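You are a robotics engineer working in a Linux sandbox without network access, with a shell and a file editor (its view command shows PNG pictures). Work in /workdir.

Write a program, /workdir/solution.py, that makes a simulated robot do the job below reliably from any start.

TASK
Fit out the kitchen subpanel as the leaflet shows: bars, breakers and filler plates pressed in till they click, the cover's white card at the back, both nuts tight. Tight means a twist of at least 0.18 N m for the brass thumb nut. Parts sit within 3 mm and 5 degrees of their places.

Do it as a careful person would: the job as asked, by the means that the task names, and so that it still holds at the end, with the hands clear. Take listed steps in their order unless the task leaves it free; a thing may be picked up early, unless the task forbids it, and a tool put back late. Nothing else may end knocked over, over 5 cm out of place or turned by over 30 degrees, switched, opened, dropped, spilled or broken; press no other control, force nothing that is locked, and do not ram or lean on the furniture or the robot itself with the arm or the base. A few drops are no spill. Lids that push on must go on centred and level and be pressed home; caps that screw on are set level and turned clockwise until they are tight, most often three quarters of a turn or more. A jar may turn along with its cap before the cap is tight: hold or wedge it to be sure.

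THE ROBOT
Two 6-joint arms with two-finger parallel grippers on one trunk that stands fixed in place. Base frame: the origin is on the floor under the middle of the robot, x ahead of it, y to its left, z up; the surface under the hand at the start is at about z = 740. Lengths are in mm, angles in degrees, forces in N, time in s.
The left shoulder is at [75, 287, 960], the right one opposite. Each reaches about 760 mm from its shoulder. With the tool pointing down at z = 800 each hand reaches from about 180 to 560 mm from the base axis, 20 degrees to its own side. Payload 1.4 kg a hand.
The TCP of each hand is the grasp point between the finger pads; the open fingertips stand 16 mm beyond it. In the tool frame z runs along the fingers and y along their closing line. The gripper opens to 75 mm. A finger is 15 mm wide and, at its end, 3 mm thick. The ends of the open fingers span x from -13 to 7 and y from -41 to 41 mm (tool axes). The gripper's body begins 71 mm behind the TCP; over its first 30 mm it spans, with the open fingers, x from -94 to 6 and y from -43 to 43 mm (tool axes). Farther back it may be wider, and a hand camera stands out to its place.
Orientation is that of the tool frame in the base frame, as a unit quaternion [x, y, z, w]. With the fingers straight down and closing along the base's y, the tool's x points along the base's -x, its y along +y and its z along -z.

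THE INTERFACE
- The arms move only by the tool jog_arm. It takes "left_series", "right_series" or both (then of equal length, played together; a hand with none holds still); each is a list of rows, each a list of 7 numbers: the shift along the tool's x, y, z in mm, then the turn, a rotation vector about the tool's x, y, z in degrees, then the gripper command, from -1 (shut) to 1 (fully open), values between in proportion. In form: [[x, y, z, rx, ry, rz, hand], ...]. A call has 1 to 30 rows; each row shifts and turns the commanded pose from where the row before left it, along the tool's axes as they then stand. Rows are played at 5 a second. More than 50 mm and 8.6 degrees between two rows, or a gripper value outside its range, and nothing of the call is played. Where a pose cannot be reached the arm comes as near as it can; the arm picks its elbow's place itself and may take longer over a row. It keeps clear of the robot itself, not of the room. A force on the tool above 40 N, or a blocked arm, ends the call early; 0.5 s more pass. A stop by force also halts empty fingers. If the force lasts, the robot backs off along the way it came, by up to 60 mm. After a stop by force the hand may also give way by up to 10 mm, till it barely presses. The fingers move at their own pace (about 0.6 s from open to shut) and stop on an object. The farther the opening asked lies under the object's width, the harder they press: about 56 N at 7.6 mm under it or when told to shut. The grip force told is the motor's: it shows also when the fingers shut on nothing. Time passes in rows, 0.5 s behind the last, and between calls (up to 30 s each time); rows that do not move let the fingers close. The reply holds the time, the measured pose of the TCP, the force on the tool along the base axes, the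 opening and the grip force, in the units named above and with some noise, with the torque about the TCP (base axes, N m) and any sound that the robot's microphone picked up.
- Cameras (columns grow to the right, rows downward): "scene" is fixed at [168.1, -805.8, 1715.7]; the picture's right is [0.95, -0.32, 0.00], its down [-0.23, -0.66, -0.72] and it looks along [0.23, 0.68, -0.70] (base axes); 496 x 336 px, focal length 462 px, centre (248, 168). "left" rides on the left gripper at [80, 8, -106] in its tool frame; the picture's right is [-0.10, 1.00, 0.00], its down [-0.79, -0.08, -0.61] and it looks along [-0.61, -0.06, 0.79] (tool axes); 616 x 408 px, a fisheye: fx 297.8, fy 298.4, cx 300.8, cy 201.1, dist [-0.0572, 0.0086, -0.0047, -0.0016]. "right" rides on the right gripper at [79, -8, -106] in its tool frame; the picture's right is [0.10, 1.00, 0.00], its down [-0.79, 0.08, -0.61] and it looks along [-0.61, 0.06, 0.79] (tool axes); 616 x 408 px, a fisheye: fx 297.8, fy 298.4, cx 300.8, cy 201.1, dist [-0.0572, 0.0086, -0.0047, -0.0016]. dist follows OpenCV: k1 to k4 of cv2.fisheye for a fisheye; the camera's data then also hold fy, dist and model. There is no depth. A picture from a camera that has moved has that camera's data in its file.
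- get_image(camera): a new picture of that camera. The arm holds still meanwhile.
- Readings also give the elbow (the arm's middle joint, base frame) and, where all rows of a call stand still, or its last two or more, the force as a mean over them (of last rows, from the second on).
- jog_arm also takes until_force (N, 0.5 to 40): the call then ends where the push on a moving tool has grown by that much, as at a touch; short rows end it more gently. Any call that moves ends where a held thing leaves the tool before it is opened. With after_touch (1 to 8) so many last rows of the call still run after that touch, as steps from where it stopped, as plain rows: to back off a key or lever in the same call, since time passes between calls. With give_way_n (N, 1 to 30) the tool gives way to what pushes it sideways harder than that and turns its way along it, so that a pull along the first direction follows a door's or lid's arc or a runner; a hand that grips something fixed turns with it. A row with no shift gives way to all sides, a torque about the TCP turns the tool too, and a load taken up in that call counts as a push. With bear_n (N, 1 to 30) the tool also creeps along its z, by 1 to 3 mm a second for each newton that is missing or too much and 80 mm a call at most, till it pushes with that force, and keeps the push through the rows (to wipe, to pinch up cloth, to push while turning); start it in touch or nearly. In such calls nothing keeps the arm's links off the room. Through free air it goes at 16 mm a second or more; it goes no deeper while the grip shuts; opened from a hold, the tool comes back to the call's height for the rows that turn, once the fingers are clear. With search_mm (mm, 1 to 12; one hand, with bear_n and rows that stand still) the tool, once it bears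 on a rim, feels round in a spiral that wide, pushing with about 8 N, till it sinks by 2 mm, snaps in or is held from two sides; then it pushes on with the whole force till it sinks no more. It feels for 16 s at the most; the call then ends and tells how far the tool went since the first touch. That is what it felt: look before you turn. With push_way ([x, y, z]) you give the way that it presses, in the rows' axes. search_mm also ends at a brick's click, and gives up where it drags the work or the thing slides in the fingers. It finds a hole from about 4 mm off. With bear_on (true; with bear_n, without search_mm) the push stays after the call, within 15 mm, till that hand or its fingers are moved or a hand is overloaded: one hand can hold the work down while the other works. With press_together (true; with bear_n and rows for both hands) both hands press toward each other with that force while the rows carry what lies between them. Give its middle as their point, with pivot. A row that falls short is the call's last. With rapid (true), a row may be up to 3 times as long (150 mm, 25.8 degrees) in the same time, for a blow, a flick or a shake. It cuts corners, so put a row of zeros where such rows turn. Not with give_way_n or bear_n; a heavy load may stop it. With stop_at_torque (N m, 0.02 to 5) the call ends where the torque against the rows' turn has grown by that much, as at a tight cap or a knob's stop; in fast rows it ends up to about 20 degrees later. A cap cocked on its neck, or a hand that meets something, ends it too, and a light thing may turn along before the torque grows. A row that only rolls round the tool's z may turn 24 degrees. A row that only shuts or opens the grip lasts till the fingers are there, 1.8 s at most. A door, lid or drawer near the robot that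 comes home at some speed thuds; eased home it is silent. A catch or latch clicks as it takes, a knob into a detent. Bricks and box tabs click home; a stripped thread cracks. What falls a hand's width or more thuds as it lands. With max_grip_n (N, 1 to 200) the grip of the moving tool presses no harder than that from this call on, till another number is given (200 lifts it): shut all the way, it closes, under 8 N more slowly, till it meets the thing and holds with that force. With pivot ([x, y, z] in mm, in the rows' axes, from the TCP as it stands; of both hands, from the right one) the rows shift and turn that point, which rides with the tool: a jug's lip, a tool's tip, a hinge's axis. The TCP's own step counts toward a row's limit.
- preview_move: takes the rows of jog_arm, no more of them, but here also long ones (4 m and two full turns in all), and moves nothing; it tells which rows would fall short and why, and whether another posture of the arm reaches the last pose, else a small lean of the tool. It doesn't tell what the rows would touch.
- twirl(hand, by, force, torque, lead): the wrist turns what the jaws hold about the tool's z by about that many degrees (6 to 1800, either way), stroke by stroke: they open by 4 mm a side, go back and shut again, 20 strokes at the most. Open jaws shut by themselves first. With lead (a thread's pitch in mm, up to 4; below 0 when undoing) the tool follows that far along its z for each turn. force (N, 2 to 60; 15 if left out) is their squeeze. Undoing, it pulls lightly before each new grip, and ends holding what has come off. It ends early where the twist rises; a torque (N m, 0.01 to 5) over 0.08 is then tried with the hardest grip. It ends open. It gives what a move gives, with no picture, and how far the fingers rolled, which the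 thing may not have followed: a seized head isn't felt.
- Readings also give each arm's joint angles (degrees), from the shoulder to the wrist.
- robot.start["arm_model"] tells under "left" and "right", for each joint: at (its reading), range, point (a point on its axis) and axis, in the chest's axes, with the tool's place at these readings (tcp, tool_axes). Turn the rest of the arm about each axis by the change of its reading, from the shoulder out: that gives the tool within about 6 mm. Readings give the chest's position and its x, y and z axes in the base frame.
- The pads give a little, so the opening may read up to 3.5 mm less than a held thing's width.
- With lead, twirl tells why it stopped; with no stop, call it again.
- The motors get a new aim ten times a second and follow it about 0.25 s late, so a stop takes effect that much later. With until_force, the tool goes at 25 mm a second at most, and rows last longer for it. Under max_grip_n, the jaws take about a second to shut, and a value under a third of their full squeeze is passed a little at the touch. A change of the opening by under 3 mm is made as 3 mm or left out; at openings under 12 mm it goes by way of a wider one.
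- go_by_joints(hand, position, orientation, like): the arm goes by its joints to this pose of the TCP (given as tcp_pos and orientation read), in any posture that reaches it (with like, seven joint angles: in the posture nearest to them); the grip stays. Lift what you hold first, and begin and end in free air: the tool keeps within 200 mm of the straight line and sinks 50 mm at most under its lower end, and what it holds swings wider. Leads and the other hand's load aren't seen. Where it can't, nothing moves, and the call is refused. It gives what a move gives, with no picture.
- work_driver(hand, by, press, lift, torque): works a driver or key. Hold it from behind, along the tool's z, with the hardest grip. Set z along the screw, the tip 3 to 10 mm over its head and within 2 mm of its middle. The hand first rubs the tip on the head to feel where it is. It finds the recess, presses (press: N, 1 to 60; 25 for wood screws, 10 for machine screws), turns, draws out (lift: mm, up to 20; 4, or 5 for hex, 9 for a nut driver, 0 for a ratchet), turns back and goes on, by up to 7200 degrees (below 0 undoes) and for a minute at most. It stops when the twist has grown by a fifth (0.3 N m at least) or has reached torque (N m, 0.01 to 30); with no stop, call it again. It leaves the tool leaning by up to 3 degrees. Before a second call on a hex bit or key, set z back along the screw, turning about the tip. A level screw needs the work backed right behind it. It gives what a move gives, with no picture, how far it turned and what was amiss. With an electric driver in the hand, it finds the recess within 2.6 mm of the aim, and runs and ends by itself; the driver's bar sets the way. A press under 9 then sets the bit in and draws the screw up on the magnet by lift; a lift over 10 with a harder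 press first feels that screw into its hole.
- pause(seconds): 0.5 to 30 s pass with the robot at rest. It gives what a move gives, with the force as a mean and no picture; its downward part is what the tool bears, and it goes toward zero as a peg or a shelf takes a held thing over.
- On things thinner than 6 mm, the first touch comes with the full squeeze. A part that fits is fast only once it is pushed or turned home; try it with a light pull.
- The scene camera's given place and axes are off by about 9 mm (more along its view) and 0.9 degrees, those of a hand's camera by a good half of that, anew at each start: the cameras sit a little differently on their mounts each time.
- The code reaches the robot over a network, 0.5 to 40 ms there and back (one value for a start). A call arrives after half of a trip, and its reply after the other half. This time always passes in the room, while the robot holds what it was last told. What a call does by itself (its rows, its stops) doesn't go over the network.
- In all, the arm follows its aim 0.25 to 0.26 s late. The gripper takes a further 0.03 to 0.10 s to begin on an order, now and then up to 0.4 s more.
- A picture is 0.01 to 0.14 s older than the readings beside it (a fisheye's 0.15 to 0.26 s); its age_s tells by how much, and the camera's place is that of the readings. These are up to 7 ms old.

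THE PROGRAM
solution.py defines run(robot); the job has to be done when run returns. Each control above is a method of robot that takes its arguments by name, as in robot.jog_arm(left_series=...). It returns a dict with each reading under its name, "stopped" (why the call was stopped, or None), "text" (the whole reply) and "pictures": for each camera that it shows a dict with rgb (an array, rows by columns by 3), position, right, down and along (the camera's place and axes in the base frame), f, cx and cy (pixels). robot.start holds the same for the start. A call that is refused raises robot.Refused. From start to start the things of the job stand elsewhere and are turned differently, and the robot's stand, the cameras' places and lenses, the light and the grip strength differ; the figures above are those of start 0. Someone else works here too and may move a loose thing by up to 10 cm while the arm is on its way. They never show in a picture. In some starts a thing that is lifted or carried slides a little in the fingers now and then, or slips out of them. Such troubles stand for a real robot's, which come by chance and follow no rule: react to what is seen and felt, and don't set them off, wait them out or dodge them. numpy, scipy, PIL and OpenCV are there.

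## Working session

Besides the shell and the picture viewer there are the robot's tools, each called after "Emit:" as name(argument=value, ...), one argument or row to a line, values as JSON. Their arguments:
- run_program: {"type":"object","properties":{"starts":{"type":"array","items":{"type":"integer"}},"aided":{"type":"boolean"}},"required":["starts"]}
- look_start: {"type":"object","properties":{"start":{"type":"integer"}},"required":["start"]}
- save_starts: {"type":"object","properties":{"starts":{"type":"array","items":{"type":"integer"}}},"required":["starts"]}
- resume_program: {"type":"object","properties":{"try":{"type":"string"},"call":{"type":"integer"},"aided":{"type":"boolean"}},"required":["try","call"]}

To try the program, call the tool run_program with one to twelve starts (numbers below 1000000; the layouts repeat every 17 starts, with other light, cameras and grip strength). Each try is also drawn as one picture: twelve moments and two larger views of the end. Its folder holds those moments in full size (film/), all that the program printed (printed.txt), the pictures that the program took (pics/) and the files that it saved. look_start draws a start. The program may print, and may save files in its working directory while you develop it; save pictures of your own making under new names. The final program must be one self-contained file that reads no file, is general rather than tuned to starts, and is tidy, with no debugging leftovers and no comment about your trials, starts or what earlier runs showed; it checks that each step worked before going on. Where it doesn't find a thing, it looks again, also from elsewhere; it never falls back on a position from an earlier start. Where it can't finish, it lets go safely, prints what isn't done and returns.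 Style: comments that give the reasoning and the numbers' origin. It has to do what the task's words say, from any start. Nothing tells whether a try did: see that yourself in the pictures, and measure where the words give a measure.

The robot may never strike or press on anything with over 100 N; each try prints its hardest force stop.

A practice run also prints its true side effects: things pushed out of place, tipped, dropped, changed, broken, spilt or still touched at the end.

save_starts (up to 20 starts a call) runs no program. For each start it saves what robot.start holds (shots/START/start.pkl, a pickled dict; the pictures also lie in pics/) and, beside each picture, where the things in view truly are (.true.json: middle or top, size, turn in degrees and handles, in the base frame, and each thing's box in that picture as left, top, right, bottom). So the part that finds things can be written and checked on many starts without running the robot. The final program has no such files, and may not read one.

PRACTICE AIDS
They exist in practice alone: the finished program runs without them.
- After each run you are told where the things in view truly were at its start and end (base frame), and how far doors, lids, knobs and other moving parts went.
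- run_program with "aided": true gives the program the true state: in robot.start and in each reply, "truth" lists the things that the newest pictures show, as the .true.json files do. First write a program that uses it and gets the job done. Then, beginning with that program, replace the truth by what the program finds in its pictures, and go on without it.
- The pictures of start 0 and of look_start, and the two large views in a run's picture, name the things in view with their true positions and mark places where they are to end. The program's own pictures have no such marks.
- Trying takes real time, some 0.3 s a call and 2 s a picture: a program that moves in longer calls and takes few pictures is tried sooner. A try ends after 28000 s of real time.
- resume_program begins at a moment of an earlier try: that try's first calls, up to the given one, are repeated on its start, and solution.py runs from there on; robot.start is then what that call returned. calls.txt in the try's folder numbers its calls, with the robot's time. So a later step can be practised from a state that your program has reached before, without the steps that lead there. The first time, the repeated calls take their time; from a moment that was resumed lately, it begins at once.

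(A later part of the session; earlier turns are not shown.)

```bash
cd /workdir; for s in 13 14; do echo "== $s"; grep -v "^    look" runs/029_start$s/log.txt | cut -c1-220 | head -120; done
```

```text
== 13
 SURVEY [0 t0 c0]
   choose True cover [452. 607. 753.] yaw75 tilt0
   choose True leaflet [814. 315. 872.] yaw-1 tilt0
   choose True red breaker [405. -94. 782.] yaw-89 tilt0
   choose True red breaker [513.  42. 782.] yaw-89 tilt0
   choose True blue breaker [404. -39. 782.] yaw-89 tilt0
   choose True blue breaker [ 406. -150.  783.] yaw-89 tilt0
   choose True green breaker [514. -11. 782.] yaw-89 tilt0
   choose True yellow breaker [515. -65. 782.] yaw-89 tilt0
   choose True black breaker [330.  91. 764.] yaw124 tilt97
   choose True carrier [499. -56. 749.] yaw1 tilt0
   choose False neutral bar ?
   choose False neutral bar ?
   choose False neutral bar ?
   choose True ground bar [680. -83. 752.] yaw-133 tilt89
   choose True filler [ 511. -162.  757.] yaw-88 tilt12
   choose True filler [592. -27. 759.] yaw-171 tilt105
   choose True nut [ 574. -146.  757.] yaw172 tilt0
   choose True nut [687. 166. 748.] yaw86 tilt0
   choose False neutral bar ?
   choose False neutral bar ?
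   choose False neutral bar ?
   choose False neutral bar ?
   choose False neutral bar ?
   choose False neutral bar ?
 surveyed [90 t205 c66] ['neutral bar'] [(array([ 0.5, -0.3, -0.2, -3.9,  0.7,  0.5]), array([-0.3, -0.4])), (array([ 0.7, -0.3, -0.7, -4.8,  0.9, -5.1]), array([-0.9, -0.3]))]
  plan 1.5s nut [687. 166. 748.] yaw86 tilt0 left fam6 tilt40>40 skew0 FINAL
  take [90 t205 c69]
    RETAKE
    down [-2.   2.  -1.2  0.3 -0.5  0.2] [-8.  1.  0.]
    follow nut
  took True w25.0/25.2 [-1.5 -0.   1.2  0.4  3.2 -0.4]
FETCH [106 t234 c71] nut [665. 176. 852.] yaw86 tilt5
  plan 0.0s nut [665. 176. 852.] yaw86 tilt5 left fam-1 tilt38>43 skew0 FINAL
  set_down [106 t234 c71]
    down [-2.3 -0.2 -0.6  0.1 -0.2  0.2] [-7.  2.  1.]
  lies nut [629.  36. 757.] yaw43 tilt0 [ 0.  -5.7  0.3 -0.1  0.1  9.2]
FETCH [119 t253 c73] nut [629.  36. 757.] yaw43 tilt0
INSTALL neutral bar [119 t253 c73] 333MB
 SURVEY [119 t253 c73]
   choose False neutral bar ?
   choose False neutral bar ?
   choose True neutral bar [580.  -6. 763.] yaw96 tilt0
 surveyed [148 t308 c80] [] [(array([ 0.6,  0.2,  0. , -4.3,  0.9,  0.4]), array([-0.4, -0.5])), (array([ 0.8, -0.2, -0.6, -4.8,  0.9, -5.2]), array([-0.9, -0.3]))]
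 SETBACK [148 t308 c80] no way to bring a neutral bar to its place
  plan 0.0s neutral bar [580.  -6. 763.] yaw96 tilt0 None
    follow neutral bar
    follow filler
   choose False neutral bar [584.  -6. 763.] yaw96 tilt0
   choose False neutral bar [584.  -6. 763.] yaw96 tilt0
   choose False neutral bar [584.  -6. 763.] yaw96 tilt0
 SETBACK [154 t324 c84] no way to bring a neutral bar to its place
  plan 0.0s neutral bar [584.  -6. 763.] yaw96 tilt0 None
   choose False neutral bar [584.  -6. 763.] yaw96 tilt0
   choose False neutral bar [584.  -6. 763.] yaw96 tilt0
   choose False neutral bar [584.  -6. 763.] yaw96 tilt0
 SETBACK [160 t338 c87] no way to bring a neutral bar to its place
 RECOVER [160 t338 c87] ['filler']
   choose True filler [ 509. -110.  756.] yaw91 tilt8
  plan 0.0s neutral bar [584.  -6. 763.] yaw96 tilt0 None
   choose True neutral bar [584.  -5. 763.] yaw-84 tilt0
 SETBACK [172 t364 c92] no way to bring a neutral bar to its place
FAILED INSTALL neutral bar
INSTALL ground bar [172 t364 c92] 333MB
  plan 0.3s ground bar [680. -81. 753.] yaw-133 tilt90 right fam2 tilt44>50 skew0 [364. 234. 748.] up0.0
  take [172 t364 c92]
    down [-0.4 -0.   0.3  0.1 -0.5 -0. ] [-0.  0.  2.]
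  took True w23.5/23.5 [ 0.3  0.1 -0.7  0.2  0.8  0.2]
  plan 0.3s ground bar [666. -87. 847.] yaw-133 tilt89 right fam-1 tilt43>51 skew0 [369. 208. 748.] up0.0
  set_down [181 t378 c94]
    follow ground bar
    down [-3.5  1.2 -0.6 -0.7 -0.5  0.1] [-2. -1.  4.]
  lies ground bar [363. 221. 748.] yaw-138 tilt90 [-4.2 -0.  -0.8  0.  -0.4  0.1]
  plan 0.1s ground bar [363. 221. 748.] yaw-138 tilt90 left fam4 tilt50>40 skew0 [380. 409. 740.] up1.0
  take [197 t399 c97]
    down [ 1.1 -0.   0.7  0.5  0.2 -0.2] [-0.  0.  1.]
      ! 208 stopped in row 3 (left hand): the held thing left the tool; the commanded pose is now the measured one 
 SETBACK [208 t420 c98] stopped in row 3 (left hand): the held thing left the tool; the commanded pose is now the measured one
  plan 0.1s ground bar [362. 222. 800.] yaw-138 tilt91 left fam-1 tilt50>40 skew0 [381. 410. 740.] up1.0
  set_down [208 t420 c98]
 SETBACK [209 t422 c98] the ground bar slipped out of the fingers
 RECOVER [210 t423 c98] ['ground bar']
  plan 0.2s ground bar [363. 224. 748.] yaw-140 tilt89 left fam4 tilt49>40 skew0 [466. 408. 740.] up1.0
  take [216 t433 c100]
    down [ 0.2 -0.8 -1.   0.1 -0.  -0. ] [-0. -0.  1.]
  took True w59.2/59.6 [-1.6  0.   2.2 -0.2 -0.7  0.3]
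  plan 0.1s ground bar [360. 222. 857.] yaw-139 tilt91 left fam-1 tilt50>41 skew0 [408. 410. 740.] up1.0
  set_down [225 t447 c102]
    down [ 1.8  0.2 -0.9 -0.2  0.5 -0. ] [-1.  0.  2.]
  lies ground bar [408. 409. 754.] yaw2 tilt0 [-0.6 -0.8  0.1 -0.1 -0.  -0. ]
  plan 0.0s ground bar [408. 409. 754.] yaw2 tilt0 left fam0 tilt10>10 skew0 FINAL
  take [238 t466 c103]
    down [-0.2  0.4  1.2 -0.  -0.1  0.2] [0. 0. 0.]
    follow ground bar
  took True w15.6/15.8 [-2.6  0.  -3.1 -0.1  0.2  0.2]
  plan 0.0s ground bar [406. 408. 862.] yaw2 tilt1 left fam-1 tilt9>10 skew0 FINAL
  insert [247 t480 c105] tilt10
      ! 259  heard: snap
    press 24 moved [-0.   0.7 -0.8] [-2.  1. -0.] True
 RECOVER [263 t503 c108] ['cover']
   choose True cover [517. 590. 753.] yaw75 tilt0
INSTALL neutral bar [269 t513 c110] 333MB
  plan 0.0s neutral bar [584.  -5. 763.] yaw-84 tilt0 None
   choose True neutral bar [583.  -6. 763.] yaw96 tilt0
 SETBACK [276 t529 c113] no way to bring a neutral bar to its place
  plan 0.0s neutral bar [583.  -6. 763.] yaw96 tilt0 None
   choose True neutral bar [584.  -5. 762.] yaw-84 tilt0
 SETBACK [282 t542 c115] no way to bring a neutral bar to its place
  plan 0.0s neutral bar [584.  -5. 762.] yaw-84 tilt0 None
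   choose False neutral bar [584.  -6. 763.] yaw-84 tilt0
   choose False neutral bar [584.  -6. 763.] yaw-84 tilt0
   choose False neutral bar [584.  -6. 763.] yaw-84 tilt0
 SETBACK [288 t555 c119] no way to bring a neutral bar to its place
  plan 0.0s neutral bar [584.  -6. 763.] yaw-84 tilt0 None
   choose True neutral bar [584.  -5. 763.] yaw-84 tilt0
 SETBACK [294 t569 c121] no way to bring a neutral bar to its place
  plan 0.0s neutral bar [584.  -5. 763.] yaw-84 tilt0 None
   choose True neutral bar [584.  -5. 762.] yaw-84 tilt0
 SETBACK [300 t581 c123] no way to bring a neutral bar to its place
  plan 0.0s neutral bar [584.  -5. 762.] yaw-84 tilt0 None
== 14
 SURVEY [0 t0 c0]
   choose True cover [465. 607. 753.] yaw8 tilt0
   choose True leaflet [819. 299. 872.] yaw11 tilt0
   choose True red breaker [398. -55. 782.] yaw-90 tilt0
   choose True red breaker [465. 158. 773.] yaw-112 tilt0
   choose True blue breaker [325.  47. 757.] yaw179 tilt80
   choose True blue breaker [ 398. -110.  783.] yaw-90 tilt0
   choose True green breaker [509.  26. 782.] yaw-90 tilt0
   choose True yellow breaker [509. -27. 782.] yaw-90 tilt0
   choose True black breaker [350. 137. 765.] yaw117 tilt80
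   choose True carrier [493. -19. 749.] yaw0 tilt0
   choose True neutral bar [582.  48. 756.] yaw-90 tilt93
   choose True ground bar [641. -94. 757.] yaw114 tilt90
   choose True filler [ 503. -126.  755.] yaw-90 tilt8
   choose True filler [504. -75. 754.] yaw-90 tilt8
   choose True nut [ 575. -116.  757.] yaw176 tilt0
   choose True nut [665. 159. 748.] yaw-42 tilt0
 surveyed [30 t56 c56] [] [(array([-0.1,  1.3, -0.7, -0.5, -1.1,  1. ]), array([ 0. , -0.8])), (array([-0.3, -0.3, -0.5, -2.2, -0.1,  2.6]), array([-0.5, -0.2]))]
INSTALL neutral bar [30 t56 c59] 307MB
  plan 0.8s neutral bar [582.  48. 756.] yaw-90 tilt93 None
  plan 0.1s neutral bar [582.  48. 756.] yaw-90 tilt93 left fam2 tilt30>30 skew0 [431. 676. 751.] up0.0
  take [30 t56 c61]
    follow filler
    down [ 0.  -0.4  0.7 -0.3 -0.2  0.2] [-1.  0.  0.]
  took True w23.7/23.5 [-1.4  0.  -0.2 -0.6 -0.1 -0.6]
  plan 0.1s neutral bar [567.  51. 847.] yaw-89 tilt89 None
  plan 0.1s neutral bar [567.  51. 847.] yaw-89 tilt89 left fam-1 tilt30>30 skew0 [383. 662. 751.] up0.0
  set_down [41 t103 c64]
    down [ 0.3 -0.  -0.9  0.2 -0.2  0.1] [ 0. -1.  0.]
  lies neutral bar [379. 649. 751.] yaw-22 tilt90 [ 1.1  0.1 -0.4 -0.1 -0.6 -0. ]
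  plan 0.7s neutral bar [379. 649. 751.] yaw-22 tilt90 None
  plan 0.0s neutral bar [379. 649. 751.] yaw-22 tilt90 left fam2 tilt10>66 skew0 FINAL
  take [54 t120 c67]
    down [-0.5  1.   1.1 -0.3 -0.3 -0.1] [ 0. -0. -1.]
  took True w23.7/23.5 [ 0.4  0.  -1.2 -0.3  0.3  0. ]
  plan 0.1s neutral bar [380. 648. 853.] yaw-22 tilt89 None
  plan 0.0s neutral bar [380. 648. 853.] yaw-22 tilt89 left fam-1 tilt10>66 skew0 FINAL
  set_down [63 t133 c70]
    down [-0.3  2.7 -0.  -0.7  0.1 -0.4] [-0.  0.  0.]
  lies neutral bar [410. 679. 757.] yaw157 tilt0 [  0.5  -2.5  -2.1 -24.    0.    0.2]
  plan 0.0s neutral bar [410. 679. 757.] yaw157 tilt0 left fam0 tilt0>0 skew0 FINAL
  take [77 t155 c71]
    reconsider True neutral bar [410. 679. 757.] yaw157 tilt0 by 0/0
  took False w29.6/15.8 False
 RECOVER [80 t163 c71] ['neutral bar']
   choose False neutral bar [410. 679. 757.] yaw158 tilt0
   choose False neutral bar [410. 679. 757.] yaw158 tilt0
   choose False neutral bar [410. 679. 757.] yaw158 tilt0
 SURVEY [86 t176 c74]
   choose False neutral bar [410. 679. 757.] yaw158 tilt0
   choose False neutral bar [410. 679. 757.] yaw158 tilt0
   choose False neutral bar [410. 679. 757.] yaw158 tilt0
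   choose False neutral bar [410. 679. 757.] yaw158 tilt0
   choose False neutral bar [410. 679. 757.] yaw158 tilt0
   choose False neutral bar [410. 679. 757.] yaw158 tilt0
   choose False neutral bar [410. 679. 757.] yaw158 tilt0
   choose False neutral bar [410. 679. 757.] yaw158 tilt0
   choose False neutral bar [410. 679. 757.] yaw158 tilt0
 surveyed [175 t358 c94] ['neutral bar'] [(array([ 0.1,  0.5, -0.5, -1. , -1.2,  0.7]), array([ 0. , -0.6])), (array([-0.2, -0.4, -0.5, -2.2, -0.1,  2.6]), array([-0.6, -0.1]))]
 SURVEY [175 t358 c94]
   choose False neutral bar [410. 679. 757.] yaw158 tilt0
   choose False neutral bar [410. 679. 757.] yaw158 tilt0
   choose False neutral bar [410. 679. 757.] yaw158 tilt0
   choose False neutral bar [410. 679. 757.] yaw158 tilt0
   choose False neutral bar [410. 679. 757.] yaw158 tilt0
   choose False neutral bar [410. 679. 757.] yaw158 tilt0
   choose False neutral bar [410. 679. 757.] yaw158 tilt0
   choose False neutral bar [410. 679. 757.] yaw158 tilt0
   choose False neutral bar [410. 679. 757.] yaw158 tilt0
 surveyed [265 t544 c114] ['neutral bar'] [(array([ 0.1,  0.5, -0.5, -1. , -1.2,  0.7]), array([ 0. , -0.6])), (array([-0.2, -0.4, -0.5, -2.2, -0.1,  2.6]), array([-0.6, -0.1]))]
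 SETBACK [265 t544 c114] no way to bring a neutral bar to its place
 SETBACK [265 t544 c114] no way to bring a neutral bar to its place
 SETBACK [265 t544 c114] no way to bring a neutral bar to its place
 SETBACK [265 t544 c114] no way to bring a neutral bar to its place
FAILED INSTALL neutral bar
INSTALL ground bar [265 t544 c114] 394MB
  plan 0.3s ground bar [641. -93. 757.] yaw114 tilt90 left fam3 tilt50>50 skew0 [437. 514. 750.] up0.0
  take [265 t544 c114]
    down [ 0.3  0.1 -0.4 -0.1  0.3 -0.2] [-3.  1.  1.]
    follow filler
  took True w7.7/7.6 [-2.1 -0.1 -0.5 -0.2 -0.2  0.1]
  plan 0.1s ground bar [634. -87. 846.] yaw114 tilt91 left fam-1 tilt49>50 skew0 [554. 544. 750.] up0.0
  set_down [276 t568 c116]
    down [-1.6 -0.6  0.3  0.1 -0.3 -0.1] [-0.  1.  0.]
  lies ground bar [541. 552. 750.] yaw-123 tilt90 [-0.9 -0.   0.9 -0.  -0.4  0. ]
  plan 0.1s ground bar [541. 552. 750.] yaw-123 tilt90 left fam2 tilt20>20 skew0 [392. 532. 750.] up0.0
  take [290 t586 c117]
    down [ 1.1  0.4  0.  -0.1  0.   0. ] [-2. -1.  1.]
  took True w23.7/23.5 [-0.3  0.1 -1.2 -0.2  0.4  0.2]
  plan 0.0s ground bar [535. 549. 850.] yaw-123 tilt89 left fam-1 tilt19>20 skew0 [392. 532. 750.] up0.0
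  set_down [300 t598 c118]
    down [-0.9 -0.4 -1.3  0.2 -0.1  0.1] [0. 0. 3.]
  lies ground bar [380. 526. 750.] yaw-56 tilt90 [-1.7  0.  -0.5 -0.1  0.2  0. ]
  plan 0.1s ground bar [380. 526. 750.] yaw-56 tilt90 left fam4 tilt50>40 skew0 FINAL
  take [313 t613 c120]
    down [-0.3  0.5  0.8  0.  -0.2  0.1] [-0.  0.  1.]
    follow ground bar
  took True w59.1/59.6 [-1.8 -0.1  0.3 -0.1  0.2 -0.4]
  plan 0.0s ground bar [379. 527. 854.] yaw-56 tilt89 left fam-1 tilt49>40 skew0 FINAL
  insert [324 t628 c121] tilt40
      ! 336  heard: snap
    press 24 moved [-0.8 -0.9 -1.1] [ 1. -1. -2.] True
INSTALL neutral bar [340 t651 c124] 394MB
 SURVEY [340 t651 c124]
   choose False neutral bar [408. 679. 757.] yaw158 tilt0
   choose False neutral bar [408. 679. 757.] yaw158 tilt0
   choose False neutral bar [408. 679. 757.] yaw158 tilt0
   choose False neutral bar [408. 679. 757.] yaw158 tilt0
   choose False neutral bar [408. 679. 757.] yaw158 tilt0
   choose False neutral bar [408. 679. 757.] yaw158 tilt0
   choose False neutral bar [408. 679. 757.] yaw158 tilt0
   choose False neutral bar [408. 679. 757.] yaw158 tilt0
   choose False neutral bar [408. 679. 757.] yaw158 tilt0
 surveyed [429 t831 c145] ['neutral bar'] [(array([ 0.2,  0.1,  0.1, -1.1, -1.1,  0.8]), array([ 0. , -0.6])), (array([-0.1, -0.4, -0.4, -2.2, -0.1,  2.6]), array([-0.6, -0.2]))]
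 SETBACK [429 t831 c145] no way to bring a neutral bar to its place
 SETBACK [429 t831 c145] no way to bring a neutral bar to its place
 SETBACK [429 t831 c145] no way to bring a neutral bar to its place
 SETBACK [429 t831 c145] no way to bring a neutral bar to its place
 SETBACK [429 t831 c145] no way to bring a neutral bar to its place
 SETBACK [429 t831 c145] no way to bring a neutral bar to its place
```

```bash
cd /workdir; cat src/80_plan.py
```

```text
# ---------------------------------------------------------------------------------------------
# Free space
# ---------------------------------------------------------------------------------------------


@functools.cache
def skin(shape, count=300):
    """Points on a shape's edges and faces."""
    return np.float32(np.vstack([shape.points, Dots(shape, count).points]))


def finger_points(tools, openings):
    """For each pose of the tool, points on both fingers at each of its openings."""
    aside = np.float32(tools[:, None, None, :3, Y] * openings[:, :, None, None] / 2)
    points = [carry(np.float32(tools), skin(FINGERS[sign], 80))[:, None] + sign * aside for sign in (-1, 1)]
    return np.concatenate(points, 1).reshape(len(tools), -1, 3)


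class Terrain:
    """The height of the highest thing on each square mm. What is clear of it can be lifted straight up."""

    CORNER, SIZE = np.array([-120, -950]), (1100, 1900)
    TIGHT, ROOMY, WIDE = 1, 4, 10  # margins, mm: the least for fingers, what they should have, and that for all else

    def __init__(self, bodies):
        self.heights = np.full(self.SIZE, TABLE, np.float32)
        for body in [*bodies, Body(SHOULDER_PLATE, np.eye(4))]:
            self.stamp(body.shape, body.pose)
        self.widened = {margin: cv2.dilate(self.heights, np.uint8(np.hypot(*np.indices([2 * margin + 1] * 2) - margin) < margin + 0.5))
                        for margin in (self.TIGHT, self.ROOMY, self.WIDE)}

    def stamp(self, shape, pose):
        for planes, corners in zip(np.split(shape.planes @ inverse(pose), shape.first_plane[1:]), shape.solids):
            rows, columns = (slice(cells.min(), cells.max() + 1) for cells in self.cells(carry(pose, corners)))
            x, y = (cells + corner for cells, corner in zip(np.ogrid[rows, columns], self.CORNER))
            tops, bottoms = [], []
            for a, b, c, d in planes:
                (bottoms if c < 0 else tops).append(-(a * x + b * y + d) / np.copysign(abs(c) + 1e-9, c + 0.0))
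            top, patch = np.min(tops, 0), self.heights[rows, columns]
            np.maximum(patch, top, out=patch, where=top > np.max(bottoms, 0))

    def cells(self, points):
        return tuple(np.clip((points[..., k] + np.float32(0.5 - self.CORNER[k])).astype(np.int32), 0, self.SIZE[k] - 1) for k in (X, Y))

    def clearance(self, points, margin):
        """The least height of each set of points over whatever is within the margin of them."""
        return (points[..., Z] - self.widened[margin][self.cells(points)]).min(-1)

    def crowding(self, tools, widths, openings, least=1.0):
        """A cost for each grasp: none where the hand has room to close, infinite where it would strike something.

        least is the height that the fingers must keep, for all grasps or for each; the hand's body keeps thrice that.
        """
        least = np.broadcast_to(least, len(tools))
        room = self.clearance(carry(np.float32(tools), skin(PALM, 500)), self.WIDE)
        cost = np.where(room > np.maximum(3 * least, 0.5), 0, np.inf)
        for some in np.array_split(np.flatnonzero(cost == 0), len(tools) // 100 + 1):
            if len(some):
                points = finger_points(tools[some], np.linspace(widths[some], openings[some], 3).T)
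                clear = [self.clearance(points, margin) > least[some] for margin in (self.ROOMY, self.TIGHT)]
                cost[some] = np.select(clear, [0, 0.25], np.inf)
        return cost


# ---------------------------------------------------------------------------------------------
# Grasps
# ---------------------------------------------------------------------------------------------

ACROSS = {X: turn(Z, 90), Y: np.eye(4), Z: turn(X, 90)}  # turns that lay the tool's closing line along an axis
GAPE = 14.0  # the fingers come down this much wider than the part: twice their error of aim, and as much again
PAD = np.array([(x, 0, z) for z in np.arange(14.5, -8, -1.5) for x in np.arange(5.2, 0.89 * z - 18.2, -1.5)])


def handles(name):
    """Where a part has two parallel faces: closing line, width, points between them, finger depths, and a cost."""
    if name.endswith("breaker"):
        sides, width = [(0, 0, 50), (0, 0, 28), (0, -24, 28), (0, 24, 28)], 36.6 if name == "black breaker" else 17.6
        return [(ACROSS[Y], 41.8, [(-4, 0, 51), (0, 0, 51), (4, 0, 51), (0, 0, 53)], (2.5, 5), 0),
                (ACROSS[X], width, sides, (8,), 0),
                (ACROSS[Z], 57.6, [(0, -9, 28.8)], (3, 6), 0.4),
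                (ACROSS[Z], 44.2, [(x, y, 22) for x in {0, round(width / 2 - 8.8), round(8.8 - width / 2)} for y in (-31, 31)], (3, 6), 0.2)]
    if name.endswith("bar"):
        hole = KINDS[name].shape.high[X] - 7
        along = np.array([0, -1, 1]) * (hole - 20)
        ends = [(ACROSS[X], 2 * hole - 20.4, [(0, 0, 19)], (0, 3), 0.1), (ACROSS[X], 2 * hole - 16.2, [(0, 0, 11)], (2, 5), 0.2)]
        return [(ACROSS[Y], 15.8, [(x, 0, 7) for x in along], (1, 4.5), 0),
                (ACROSS[Y], 12.2, [(x, 0, 18.5) for x in along], (0, 2.5), 0.3),
                (ACROSS[Z], 23.5, [(x, 0, 11.75) for x in along], (1, 4.5), 0.1),
                (ACROSS[Z], 7.6, [(x, 0, 3.8) for x in (-hole - 2, hole + 2)], (1, 4.5), 0.4),
                *[handle for handle in ends if handle[1] < 66]]
    if name == "filler":
        return [(ACROSS[Y], 48.8, [(0, 0, 11)], (0, 2, 6), 0), (ACROSS[X], 17.6, [(0, 0, 11)], (2, 6), 0),
                (ACROSS[Z], 15, [(0, 0, 7.5)], (2, 6), 0.1)]
    if name == "nut":
        return [*[(turn(Z, angle), 25.2, [(0, 0, 11)], (2.5, 6), 0) for angle in range(0, 180, 15)],
                (ACROSS[Z], 16, [(0, 0, 8)], (6,), 0.1)]
    # The cover hangs from one knob. Only pads that close along its length bear its weight's torque without creeping.
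    return [(turn(Z, 90 + angle), 21.2, [(-120, 0, 14), (120, 0, 14)], (7, 9.5), abs(angle) / 100) for angle in range(-20, 21, 10)]


Grasps = collections.namedtuple("Grasps", "pose width cost family")  # arrays; the tool's pose is in the part's frame


def distances(shape, points):
    """Like shape.distance for any array of points, but quick, since it gives 2 mm for all that are farther off."""
    near = ((points > shape.low - 2) & (points < shape.high + 2)).all(-1)
    result = np.full(near.shape, 2.0)
    result[near] = np.hstack([shape.distance(some) for some in np.array_split(points[near], near.sum() // 20000 + 1)])
    return result


def pad_area(shape, tools, widths):
    """The lesser of the areas (square mm) in which the two pads meet the shape when they are that far apart."""
    pads = [carry(tools @ shift(y=sign * widths / 2), PAD) for sign in (-1, 1)]
    return np.sum(distances(shape, np.array(pads)) < 0.6, -1).min(0) * 1.5**2


@functools.cache
def grasps(name):
    """Every 10 degrees round each closing line, both ways round, where the pads meet the part and nothing else does."""
    shape, found = KINDS[name].core, []
    for family, (across, width, aims, depths, cost) in enumerate(handles(name)):
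        for aim, depth in itertools.product(aims, depths):
            tools = shift(*aim) @ across @ turn(Y, np.arange(0, 360, 10).repeat(2)) @ turn(Z, 36 * [0, 180]) @ shift(z=depth - FINGER_TIP)
            hand = np.hstack([finger_points(tools, np.full((len(tools), 1), width + 3.2)), carry(np.float32(tools), skin(PALM, 500))])
            area, lever = pad_area(shape, tools, width), np.linalg.norm(aim - shape.middle)
            found += [(tools[k], width, cost + 20 / area[k] + lever / 80, family)
                      for k in np.flatnonzero((distances(shape, hand).min(1) > 1.4) & (area > 30))]
    return Grasps(*map(np.array, zip(*found)))


# ---------------------------------------------------------------------------------------------
# Routes: a part may have to be set down and taken anew, to change hands or to be turned
# ---------------------------------------------------------------------------------------------

# grasp is how the part will sit in the hand, approach how the hand comes to it; they differ if it is taken askew.
Hop = collections.namedtuple("Hop", "arm grasp approach width opening family target final")
STEEPEST = -0.33  # no tool leans farther than 70 degrees: its body would be on the bench


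def strain(arm, tools, rise=0, least=2.0):
    """A cost for each pose of the tool: it grows with the tool's lean and toward the joints' limits."""
    cost = np.full(len(tools), np.inf)
    near = np.flatnonzero((tools[:, Z, Z] < STEEPEST) & (np.linalg.norm(tools[:, :2, 3] - arm.base[:2, 3], axis=1) < 750))
    angles = np.array([arm.motor_angles(shift(z=height) @ tools[near]) for height in {0, rise}])
    room = joint_room(angles).min(0)
    cost[near] = 1 + tools[near, Z, Z] + 0.6 * np.exp(-np.abs(room) / 4)
    cost[near[room < np.broadcast_to(least, len(tools))[near]]] = np.inf
    return cost


class Router:
    """Finds the cheapest chain of hops from where a part is to one of its goals.

    costs[place, arm, grasp] is the price of that arm holding the part so at that place. Place 0 is
    where it is now, then come the goals, then spots to set it down. A hop keeps its arm and grasp.
    """

    def __init__(self, world, thing, failures):
        self.world, self.thing, self.arms = world, thing, list(world.arms.values())
        self.terrain, self.grasps = Terrain(world.known(thing)), grasps(thing.name)
        self.held = thing.parent in self.arms
        if self.held:  # its present grasp comes last
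            present = inverse(thing.local), thing.parent.opening + 0.6, 0, -1
            self.grasps = Grasps(*(np.append(column, [value], 0) for column, value in zip(self.grasps, present)))
        self.prices = 1 + self.grasps.cost + 0.7 * np.array([[failures[arm, k] for k in self.grasps.family] for arm in self.arms])
        self.openings = np.minimum(self.grasps.width + GAPE, 75)
        self.regrasp = self.held and failures[thing.parent, -1] > 0
        # The present grasp is measured, so it needs less of a margin. Setting down, its fingers may even meet the
        # ground first, which lets the part drop a few mm.
        self.margins = np.where(self.grasps.family < 0, 0.2, 1.0)
        self.ground_margins = np.where(self.grasps.family < 0, -3.0, 1.0)

    def costs_at(self, place, least, rise=0):
        tools = place @ self.grasps.pose
        costs = np.array([strain(arm, tools, rise, 1 + self.margins) for arm in self.arms])
        some = np.flatnonzero(costs.min(0) < np.inf)
        costs[:, some] += self.terrain.crowding(tools[some], self.grasps.width[some], self.openings[some], least[some])
        return costs

    def costs_to_fit(self, goal, rise):
        """At its seat the camera should see the part over the walls, and be pressed over its middle. The hand's lean
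        counts double; from 30 degrees on parts start to slide off their seats, and at 40 a regrasp is the lesser evil."""
        tools = goal @ self.grasps.pose
        sight = carry(tools, np.linspace(self.arms[0].mount[:3, 3] * (1, 0, 1), (12, 0, -8), 40))
        costs = 2 * self.costs_at(goal, self.margins, rise) + 0.3 * (self.terrain.clearance(sight, Terrain.TIGHT) < 0)
        costs += 9 * np.maximum(tools[:, Z, Z] + 0.87, 0)
        costs += np.linalg.norm(carry(self.grasps.pose, (0, 0, 10))[:, :2], axis=1) / 40 * (not self.thing.kind.large)
        costs[:, -1] += np.inf if self.regrasp else 0
        return costs

    def askew(self, costs, approaches, openings):
        """Closing fingers pull a light part round to themselves. So where a grasp can't be had, try approaches near it."""
        thing, random, count = self.thing, np.random.default_rng(0), 60000
        grasp = random.choice(np.flatnonzero((thing.pose @ self.grasps.pose)[:, Z, Z] < 0.3), count)
        skew = 50 * random.uniform(0, 1, count)
        steps = np.c_[random.uniform(-3, 3, (count, 3)), unit(random.normal(0, (1, 0.3, 1), (count, 3))) * np.radians(skew)[:, None]]
        tries, widths = self.grasps.pose[grasp] @ nudge(steps, (0, 0, 10)), self.grasps.width[grasp]
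        gapes = np.minimum(widths + GAPE + 0.4 * skew, 75)
        own = Terrain([thing])
        for number, arm in enumerate(self.arms):
            price = strain(arm, thing.pose @ tries, 15) + 0.4 + skew / 12
            some = np.flatnonzero((price < np.inf) & (costs[number, grasp] == np.inf))[:4000]
            area = pad_area(thing.kind.core, tries[some], widths[some] / 2)
            price[some] += 40 / (area + 1)
            some = some[area > 35]
            for terrain, closed in ((self.terrain, widths), (own, gapes)):
                price[some] += terrain.crowding(thing.pose @ tries[some], closed[some], gapes[some])
                some = some[price[some] < np.inf]
            for k in some[np.argsort(-price[some])]:
                costs[number, grasp[k]], approaches[number, grasp[k]], openings[number, grasp[k]] = price[k], tries[k], gapes[k]

    def spots(self, rest):
        """Poses on flat, free ground amid the job's things (there is bench there for sure), and a cost for each."""
        world, shape, terrain, random = self.world, self.thing.shape, self.terrain, np.random.default_rng(0)
        hull = ConvexHull(np.vstack([carry(other.pose, other.shape.corners)[:, :2] for other in world.known()
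                                     if other in (world.enclosure, world.cover, world.carrier)]))
        middles = random.uniform(hull.min_bound, hull.max_bound, (4000, 2))
        middles = middles[(middles @ hull.equations[:, :2].T + hull.equations[:, 2]).max(1) < -10 - shape.radius / 4]
        floors = terrain.heights[terrain.cells(middles)]
        spots = shift(*middles.T, floors) @ turn(Z, random.uniform(0, 360, len(middles))) @ shift(*-carry(rest, shape.middle)[:2]) @ rest
        points = skin(shape)[:: len(skin(shape)) // 300]
        foot = carry(np.float32(spots), points[carry(rest, points)[:, Z] < 0.5])
        highest = TABLE + 4 + (RIM if rest[Z, Z] > 0.9 else BOARD)  # what lies on its side might roll off the panel
        spots = spots[(np.abs(terrain.heights[terrain.cells(foot)] - floors[:, None]).max(1) < 0.7) & (floors < highest)]
        points = carry(np.float32(spots), points)
        cost = np.select([terrain.clearance(points, margin) > -0.7 for margin in (terrain.WIDE, terrain.ROOMY)], [0, 0.3], np.inf)
        middles = carry(spots, shape.middle)
        cost += np.linalg.norm(middles - self.thing.middle, axis=1) / 2000 + 0.2 * (rest[Z, Z] < 0.9)
        cost += np.maximum(370 - middles[:, X], 0) / 200  # the bench ends near the robot, and what is dropped may roll
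        return spots[cost < np.inf][:900], cost[cost < np.inf][:900]

    def rough_costs(self, spots, wanted):
        """Costs at spots that all have the part the same way up, as if there were nothing but flat ground."""
        costs = np.full((len(spots), *wanted.shape), np.inf, np.float32)
        for number, arm in enumerate(self.arms if len(spots) else ()):
            tools, ground = spots[0] @ self.grasps.pose, carry(spots[0], self.thing.shape.corners)[:, Z].min()
            corners = [carry(tools @ shift(y=sign * self.openings / 2), FINGERS[sign].corners) for sign in (-1, 1)]
            lowest = np.hstack([*corners, carry(tools, PALM.corners) - 2])[..., Z].min(1)
            some = np.flatnonzero(wanted[number] & (tools[:, Z, Z] < STEEPEST) & (lowest > ground + self.ground_margins))
            for few in np.array_split(some, len(some) // 40 + 1):
                tools = spots[:, None] @ self.grasps.pose[few]
                costs[:, number, few] = strain(arm, tools.reshape(-1, 4, 4)).reshape(tools.shape[:2])
        return costs

    def cheapest(self, start, goals, ends, stops, wanted):
        """Price, first way (arm and grasp) and first target of the best chain, and whether that is a goal."""
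        places = np.vstack([[self.thing.pose], goals, *[spots for spots, _ in stops]])
        costs = np.vstack([np.float32([start, *ends]), *[self.rough_costs(spots, wanted) for spots, _ in stops]]).reshape(len(places), -1)
        fees = np.float32(np.hstack([np.zeros(1 + len(goals)), *[fee for _, fee in stops]]))
        ways = np.flatnonzero(costs.min(0) < np.inf)
        costs, prices, unchecked = costs[:, ways], np.float32(self.prices.ravel()[ways]), set(range(1 + len(goals), len(places)))
        while len(ways):
            to_go = np.full(len(places), np.inf, np.float32)
            to_go[1:1 + len(goals)] = 0
            for _ in range(4):
                live = np.flatnonzero(to_go[1:] < np.inf) + 1
                onward = (costs[live] + to_go[live, None]).min(0) + prices
                to_go = np.minimum(to_go, (costs + onward).min(1) + fees)
            if to_go[0] == np.inf:
                break
            chain, place = [], 0
            while to_go[place] > 0:
                way = (costs[place] + onward).argmin()
                place = (costs[1:, way] + to_go[1:]).argmin() + 1
                chain.append((np.unravel_index(ways[way], start.shape), place))
            doubtful = unchecked & {place for _, place in chain}
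            if not doubtful:
                return to_go[0], chain[0][0], places[chain[0][1]], len(chain) == 1
            for place in doubtful:  # the hand's room is looked at only along promising chains
                costs[place] = np.maximum(costs[place], self.costs_at(places[place], self.ground_margins).ravel()[ways])
            unchecked -= doubtful
        return np.inf, None, None, False

    def first_hop(self, goals, ends):
        """Tries the direct way first, then one stop, then more, and only then a grasp askew or a longer drop."""
        thing, stops = self.thing, []
        if not np.isfinite(ends).any():
            return None
        start = np.full(self.prices.shape, np.inf) if self.held else self.costs_at(thing.pose, self.margins, 15)
        if self.held:
            start[self.arms.index(thing.parent), -1] = 0
        approaches, openings = np.array([self.grasps.pose] * 2), np.array([self.openings] * 2)
        for scope, enough in enumerate((3, 5.5, 8, np.inf)):
            if scope == 1:  # it is set down upright, or lying as it does now
                stops = [self.spots(rest) for rest in np.unique([np.eye(4), thing.nearest_rest()], axis=0)]
            if scope == 3 and self.held:
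                self.ground_margins[-1] = -9
            elif scope == 3 and not thing.kind.large:
                self.askew(start, approaches, openings)
            wanted = (np.minimum(start, np.min(ends, 0)) < np.inf) | (scope > 1)
            price, way, target, final = self.cheapest(start, goals, ends, stops, wanted)
            if price < enough:
                grasp, width, _, family = (column[way[1]] for column in self.grasps)
                return Hop(self.arms[way[0]], grasp, approaches[way], width, openings[way], family, target, final)
        return None

    def hop_to_seat(self, goals, rise):
        return self.first_hop(goals, [self.costs_to_fit(goal, rise) for goal in goals])

    def hop_upright(self):
        """The long bar, if on its side, offers no faces by which to stand it up: a finger would be under it.
        It is let go with one edge on the ground, 24 degrees short of upright (it would topple from 32), and
        falls the rest of the way. The lower finger opens against the ground, and the soft arm gives way."""
        leans = [shift(y=8 * k, z=1) @ turn(X, -24 * k) @ shift(y=-8 * k) for k in (-1, 1)]
        goals = (self.spots(np.eye(4))[0][:100, None] @ leans).reshape(-1, 4, 4)
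        hop = self.first_hop(goals, [self.costs_at(goal, self.ground_margins - 8) for goal in goals])
        return hop and hop._replace(final=False)

    def hop_into_the_open(self):
        """To a roomy spot where it can stay: neither on the enclosure or the cover, nor close to them."""
        goals, fees = self.spots(np.eye(4))
        away = [np.linalg.norm(goals[:, :2, 3] - other.middle[:2], axis=1) > other.shape.radius + 40
                for other in (self.world.enclosure, self.world.cover)]
        goals = goals[[k for k in np.argsort(fees) if away[0][k] and away[1][k]][:60]]
        hop = self.first_hop(goals, [self.costs_at(goal, self.ground_margins) for goal in goals])
        return hop and hop._replace(final=False)
```

```bash
cd /workdir; ls -la --time-style=full-iso runs/029_start*/log.txt solution.py | cut -c30-; cat src/70_world.py
```

```text
51 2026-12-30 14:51:49.031823629 +0000 runs/029_start10/log.txt
76 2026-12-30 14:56:57.068501111 +0000 runs/029_start11/log.txt
16 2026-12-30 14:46:58.516736928 +0000 runs/029_start12/log.txt
01 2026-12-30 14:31:55.517469551 +0000 runs/029_start13/log.txt
89 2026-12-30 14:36:01.276167872 +0000 runs/029_start14/log.txt
77 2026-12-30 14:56:18.412230085 +0000 runs/029_start15/log.txt
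79 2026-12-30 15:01:59.354311564 +0000 runs/029_start16/log.txt
93 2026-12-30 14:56:49.431872666 +0000 runs/029_start9/log.txt
95 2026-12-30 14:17:32.152762671 +0000 solution.py
# ---------------------------------------------------------------------------------------------
# The work place
# ---------------------------------------------------------------------------------------------


class Kind:
    """A sort of thing: its solids, the colour that gives it away, the turns onto its other stable faces,
    the turns round its z that leave it the same, and trim that is seen but that fingers don't feel."""

    def __init__(self, solids, key, tips=(), sameness=(0,), trim=()):
        self.shape, self.key, self.sameness = Shape([*solids, *trim]), key, turn(Z, sameness)
        self.core = Shape(solids) if trim else self.shape
        self.rests = np.array([shift(z=-carry(tip, self.shape.corners)[:, Z].min()) @ tip for tip in (np.eye(4), *tips)])
        self.all_rests = (self.rests[:, None] @ self.sameness).reshape(-1, 4, 4)
        self.large = self.shape.radius > 100
        # Large things lie flat on the bench; small ones may lean on the carrier or on each other.
        self.slack = spread([20, 20, 0.5], [0.1, 0.1, 8]) if self.large else spread(4, 9)
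        turns = turn(Z, [180]) if self.large else make_pose(Rotation.create_group("O").as_matrix(), np.zeros((24, 3)))
        self.turns = shift(*self.shape.middle) @ turns @ shift(*-self.shape.middle)

    def alike(self, poses, other):
        """Which of the poses are within a quarter of its size and 25 degrees of another."""
        close = np.linalg.norm(carry(poses, self.shape.middle) - carry(other, self.shape.middle), axis=-1) < self.shape.radius / 2
        traces = np.einsum("...ij,kij->...k", poses[..., :3, :3], (other @ self.sameness)[:, :3, :3])
        return close & (traces.max(-1) > 1 + 2 * np.cos(np.radians(25)))


BREAKERS = {"red": RED, "blue": BLUE, "green": GREEN, "yellow": YELLOW, "black": BLACK}
KINDS = {
    "enclosure": Kind(enclosure_solids(), GREY),
    "cover": Kind(cover_solids(), WHITE),
    "leaflet": Kind(leaflet_solids(), WHITE),
    **{f"{name} breaker": Kind(breaker_solids(colour, 2 if colour == BLACK else 1), colour,
                               [*turn(Y, [90, -90]), *turn(X, [90, -90])]) for name, colour in BREAKERS.items()},
    "carrier": Kind(carrier_solids(), PLY),
    "neutral bar": Kind(bar_solids(WHITE, STEEL, 56), WHITE, turn(X, [90]), (0, 180), bar_screws(56, 8)),
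    "ground bar": Kind(bar_solids(GREEN, COPPER, 40), GREEN, turn(X, [90]), (0, 180), bar_screws(40, 6)),
    "filler": Kind(filler_solids(), WHITE, turn(Y, [90, 180]), (0, 180)),
    "nut": Kind(nut_solids(), BRASS, turn(Y, [53, 90, 180]), np.arange(0, 360, 15)),  # at 53 it rests on collar and head
}
COUNTS = {"red breaker": 2, "blue breaker": 2, "filler": 2, "nut": 2}


GOOD_MATCH = 0.45  # true poses match 0.6 to 0.8 of their edges, chance ones under 0.4
Trial = collections.namedtuple("Trial", "match size belief")


class World:
    """The arms and the things, kept up to date from the pictures."""

    def __init__(self, robot):
        self.robot, self.belief = robot, Belief()
        self.arms = {side: Arm(robot, side, self.belief) for side in SIDES}
        self.things = [Thing(self.belief, name, kind) for name, kind in KINDS.items() for _ in range(COUNTS.get(name, 1))]
        self.lost, self.view = set(self.things), None  # things that have to be looked for; the latest picture
        self.enclosure, self.cover, self.carrier = (self.named(name)[0] for name in ("enclosure", "cover", "carrier"))

    @property
    def panel(self):
        """The enclosure; once the cover is on and hides it, the cover stands for both."""
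        return self.enclosure.root

    def named(self, name):
        return [thing for thing in self.things if thing.name.endswith(name)]

    def known(self, but=None):
        """The things that have been seen, though some may have been moved since."""
        return [thing for thing in self.things if thing.local is not None and thing is not but]

    def found(self, but=None):
        return [thing for thing in self.known(but) if thing.root not in self.lost]

    def evidence(self, thing, views):
        return [Evidence(view, [other for other in self.found(thing) if other.root is not thing], thing.kind) for view in views]

    def fit(self, view, thing, pose, cover):
        camera = inverse(view.pose)
        others = [Body(other.shape, camera @ other.pose) for other in self.known(thing)
                  if other.root not in self.lost or other.root is thing]
        return Fit(view, Body(thing.shape, camera @ pose), others + view.fingers(), cover + spread(0.1, 0.05))

    def take_in(self, view, things=None):
        """Correct the belief by all things that the view shows, the largest in the picture first."""
        view.arm.recall(view.read)
        fits, camera = {}, view.pose[:3, 3]
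        for thing in sorted(things or self.found(), key=lambda t: np.linalg.norm(t.middle - camera) / t.shape.radius):
            self.belief.loosen(thing, spread(0.05, np.degrees(0.05 / thing.shape.radius)))  # the models' own error
            cover, distance = self.belief.doubt(thing.rows_from(view.arm)), np.linalg.norm(thing.middle - camera)
            starts = [(thing.pose, cover)]
            if thing.kind.large and np.sqrt(np.trace(cover[:3, :3])) > distance / 60:
                # With over 5 px of doubt an edge may be taken for its neighbour, so the colours have a say too.
                climbed = climb(self.evidence(thing, [view]), thing.shape, thing.pose, 2 * cover, 1200, 140, 12)
                narrow = np.linalg.inv(np.linalg.inv(cover) + np.linalg.inv(spread(4, 1.5)))
                starts += [(climbed, cover), (climbed, narrow), (thing.pose, narrow)]
            fit, pose = max(((self.fit(view, thing, *start), start[0]) for start in starts), key=lambda pair: pair[0].match)
            fits[thing], start = fit, step_of(inverse(thing.pose) @ pose, thing.shape.middle)
            least = 0.5 if len(starts) > 1 else 0.3 if thing.parent is view.arm else 0.38  # a held part lies in shade
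            if fit.size > 12 and fit.match > least and fit.surprise < 60:
                self.belief.update(thing.rows_from(view.arm), fit.information, fit.pull + fit.information @ start)
        return fits

    def take_bearings(self, view):
        """After a long move the camera may be so far off that one edge is taken for the next. All things at once tell."""
        about, camera = view.pose[:3, 3], inverse(view.pose)
        bodies = {thing: Body(thing.shape, camera @ thing.pose) for thing in self.found()}
        rows = self.enclosure.twist_rows(about) - view.arm.twist_rows(about)
        if np.trace(self.belief.doubt(rows)[:3, :3]) < 1:
            return
        edges = {thing: Edges(view, body, [other for other in bodies.values() if other is not body] + view.fingers(), 120)
                 for thing, body in bodies.items() if thing.root.parent is None}
        edges = {thing: some for thing, some in edges.items() if len(some.trust)}
        if sum(some.trust.sum() for some in edges.values()) > 40:
            jacobian = np.vstack([some.jacobian @ np.linalg.inv(thing.twist_map(about)) for thing, some in edges.items()])
            trust, scans = np.hstack([some.trust for some in edges.values()]), [some.scan(24) for some in edges.values()]
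            step = search_step(jacobian, trust, scans[0][0], np.vstack([scan[1] for scan in scans]), 3 * self.belief.doubt(rows))
            information = jacobian.T @ (jacobian * trust[:, None]) * 4 / trust.sum()  # it counts as four points good to a pixel
            self.belief.update(rows, information, information @ step)

    def glance(self, arm):
        """Take a picture in; gives the fit of each thing."""
        view, held = arm.picture(), arm.held
        self.view = view
        self.take_bearings(view)
        if held:
            # Every picture shows a held part from the same side and so has the same small bias, which must not add up.
            if held.as_gripped is not None:
                held.put(held.as_gripped, arm, held.sliding(0.9))
            if self.follow(held):
                held.as_gripped = None
        fits = self.take_in(view)
        if held and held.as_gripped is None:
            held.as_gripped = held.local
        return fits

    def look(self, arm, reach=280):
        """Glance. Of the things within reach, follow those that have shifted and note those that are gone."""
        before, fits = self.belief.snapshot(), self.glance(arm)
        resting = [fit for thing, fit in fits.items() if thing.root.parent is None]
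        if sum(fit.size * (fit.match - 0.4) for fit in resting) < -2:
            # When nothing fits, the camera is at fault: the arm still swayed, or it is farther off than usual.
            self.belief.restore(before)
            arm.wait(3)
            arm.doubt_more()
            fits = self.glance(arm)
        view = self.view
        for thing in self.known():
            if thing.parent is None and np.linalg.norm(thing.middle - view.pose[:3, 3]) < reach + thing.shape.radius / 2:
                fit = fits.get(thing) or self.fit(view, thing, thing.pose, thing.sliding(0.5))
                if fit.size > 20 and fit.match < 0.45 and self.follow(thing):
                    fits.update(self.take_in(view, [other for other in self.known() if other.root is thing]))
                    fit = fits[thing]
                if fit.size > 20 and fit.match < (0.15 if thing.kind.key == PLY else 0.3):  # plywood on wood hardly shows
                    self.lost.add(thing)
                elif fit.size > 20 and fit.match > 0.55:
                    self.lost.discard(thing)
        return fits

    def follow(self, thing):
        """Adopt a pose some mm away if that matches the latest picture clearly better."""
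        tight, poses, lead = self.fit(self.view, thing, thing.pose, thing.sliding(0.8)), [thing.pose], 0.08
        if thing.parent is self.view.arm:  # it may have slid between the pads by the 5 mm from one of its edges to the next
            slides = shift([4, -4, 0, 0], 0, [0, 0, 4, -4])
            poses, lead = [thing.pose, *thing.parent.pose @ slides @ thing.local], 0.04
        fits = [(self.fit(self.view, thing, pose, thing.sliding(4 if pose is poses[0] else 1.5)), pose) for pose in poses]
        wide, pose = max(fits, key=lambda pair: pair[0].match * (pair[0].size > tight.size / 2))
        if wide.match < max(tight.match + lead + 4 / (wide.size + 1), 0.42 + lead) or wide.size <= tight.size / 2:
            return False
        thing.correct(step_of(inverse(thing.pose) @ pose @ nudge(wide.step, thing.shape.middle), thing.shape.middle))
        self.belief.loosen(thing, thing.sliding(2))
        return True

    def trial(self, thing, pose, views, wide):
        """Suppose a thing to be at a pose and take in the views: how well its edges match, and the belief after that."""
        before, present = self.belief.snapshot(), [(arm, arm.read) for arm in self.arms.values()]
        thing.put(pose if thing.parent is None else inverse(thing.parent.pose) @ pose, thing.parent, wide)
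        fits = [self.take_in(view, [thing])[thing] for view in views]
        for arm, read in present:
            arm.recall(read)
        after = self.belief.snapshot()
        self.belief.restore(before)
        size = sum(fit.size for fit in fits)
        return Trial(sum(fit.match * fit.size for fit in fits) / (size + 20), size, after)

    def choose(self, thing, options, views, wide):
        """Adopt the pose whose edges match best, with some regard for its colours' gain, if it matches well enough."""
        trials = [self.trial(thing, pose, views, wide) for pose, _ in options]
        most = max(gain for _, gain in options)
        merits = [trial.match + gain / most + 0.04 * (pose[Z, Z] > 0.95) for trial, (pose, gain) in zip(trials, options)]
        best = trials[np.argmax(merits)]
        if most <= 0 or best.match < GOOD_MATCH:
            return False
        self.belief.restore(best.belief)
        self.lost.discard(thing)
        self.settle(thing)
        return True

    def ground(self, thing):
        """The height of what lies under a thing's middle."""
        depth = cast(thing.middle, np.array([[0, 0, -1.0]]), [other for other in self.found() if other.root is not thing])[0]
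        return max(thing.middle[Z] - depth[0], TABLE)

    def settle(self, thing):
        """If a loose thing seems to lie flat on what is under it, or on the carrier's board, then it does so exactly."""
        doubt, rest = np.diag(self.belief.doubt(thing.twist_rows(thing.middle))) ** 0.5, thing.nearest_rest()
        lean = np.abs(thing.pose[:2, :3] @ rest[Z, :3]) / (3 * doubt[[4, 3]] + 1.3 / thing.shape.radius)
        for floor in (self.ground(thing), TABLE + BOARD) if thing.parent is None and lean.max() < 1 else ():
            if abs(floor + carry(rest, thing.shape.middle)[Z] - thing.middle[Z]) < 3 * doubt[Z] + 2:
                return thing.lay(rest, floor)

    def locate(self, thing, views, floors=(TABLE, TABLE + BOARD)):
        """Find a thing anywhere in these views."""
        kind, evidence = thing.kind, self.evidence(thing, views)
        if kind.large:
            floors = [TABLE + RIM * (thing is self.panel is self.cover)]
        poses = guesses(evidence, kind, floors)
        for _ in range(3):
            if not len(poses):
                break
            options = candidates(evidence, kind, poses)
            if kind.large and thing.local is not None:  # it looks much the same either way round, but a shove doesn't turn it so
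                options = [(pose if pose[:3, X] @ thing.pose[:3, X] > 0 else pose @ kind.turns[0], gain) for pose, gain in options]
            near = [piece.view for piece in nearest_views(evidence, kind.shape, options[0][0], 7)]
            if self.choose(thing, options, near, kind.slack / 4):
                return True
            middle = carry(options[0][0], kind.shape.middle)
            poses = poses[np.linalg.norm(carry(poses, kind.shape.middle) - middle, axis=1) > kind.shape.radius]
        return False

    def reconsider(self, thing):
        """Seen from close by, is it perhaps turned otherwise than was thought? Edges and colours must both say so."""
        kind, pose, views = thing.kind, thing.pose, [self.view]
        evidence = self.evidence(thing, views)
        options = candidates(evidence, kind, np.array([pose, *pose @ kind.turns]))
        gain = ranked(evidence, kind.shape, [pose], 1200)[1][0]
        kept = self.trial(thing, pose, views, thing.sliding(0.8) + spread(0.3, 0.3))
        rivals = [self.trial(thing, rival, views, kind.slack / 16) for rival, more in options
                  if more > gain + abs(gain) / 10 and (kept.match < GOOD_MATCH or not kind.alike(rival, pose))]
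        best = max(rivals, key=lambda trial: trial.match, default=kept)
        if best.match > max(kept.match + 0.05, GOOD_MATCH) and best.size > kept.size / 2:
            self.belief.restore(best.belief)
            self.lost.discard(thing)

    def locate_first(self, views):
        """Find the enclosure while the cameras may still be 5 degrees off, so that no two views agree on its place."""
        thing, options = self.enclosure, []
        for view in views:
            evidence = self.evidence(thing, [view])
            poses = guesses(evidence, thing.kind, [TABLE])
            if len(poses):
                options.append((*candidates(evidence, thing.kind, poses)[0], view))
        trials, doubts = [], self.belief.cover.copy()
        for pose, _, first in sorted(options, key=lambda option: -option[1])[:3]:
            views = sorted(views, key=lambda view: np.abs(view.angles - first.angles).sum() + 999 * (view.arm is not first.arm))
            trials.append((self.trial(thing, pose, views, 2 * thing.kind.slack), views))
        best, views = max(trials, key=lambda pair: pair[0].match)
        # Once more from the best estimates but with the first doubts, so that no early mistake lingers.
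        self.belief.restore((doubts, best.belief[1]))
        best = self.trial(thing, shift(*thing.pose[:2, 3], TABLE) @ turn(Z, heading(thing.pose[:3, X])), views, 2 * thing.kind.slack)
        if best.match > GOOD_MATCH:
            self.belief.restore(best.belief)
            self.lost.discard(thing)

    def locate_carrier(self, views):
        """The carrier is hardly told from the bench by colour, but the breakers that stand on it mark its cells."""
        standing = [thing.pose for thing in self.named("breaker") if thing not in self.lost and thing.pose[Z, Z] > 0.97]
        options = []
        for pose, cell, way in itertools.product(standing, CELLS, (90, -90)):
            pose = shift(*pose[:2, 3], TABLE) @ turn(Z, heading(pose[:3, X]) + way) @ shift(*-cell)
            apart = np.linalg.norm(carry(inverse(pose), np.array(standing)[:, :3, 3])[:, None, :2] - CELLS, axis=2)
            options.append((pose, 20 + np.exp(-((apart.min(1) / 8) ** 2)).sum()))
        options.sort(key=lambda option: -option[1])
        options = [(pose, gain) for k, (pose, gain) in enumerate(options)
                   if gain > options[0][1] - 1.2 and all(gap(pose, other)[0] > 15 for other, _ in options[:k])]
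        return bool(options) and self.choose(self.carrier, options[:8], views, spread([5, 5, 0.3], [0.05, 0.05, 1.5]))
```

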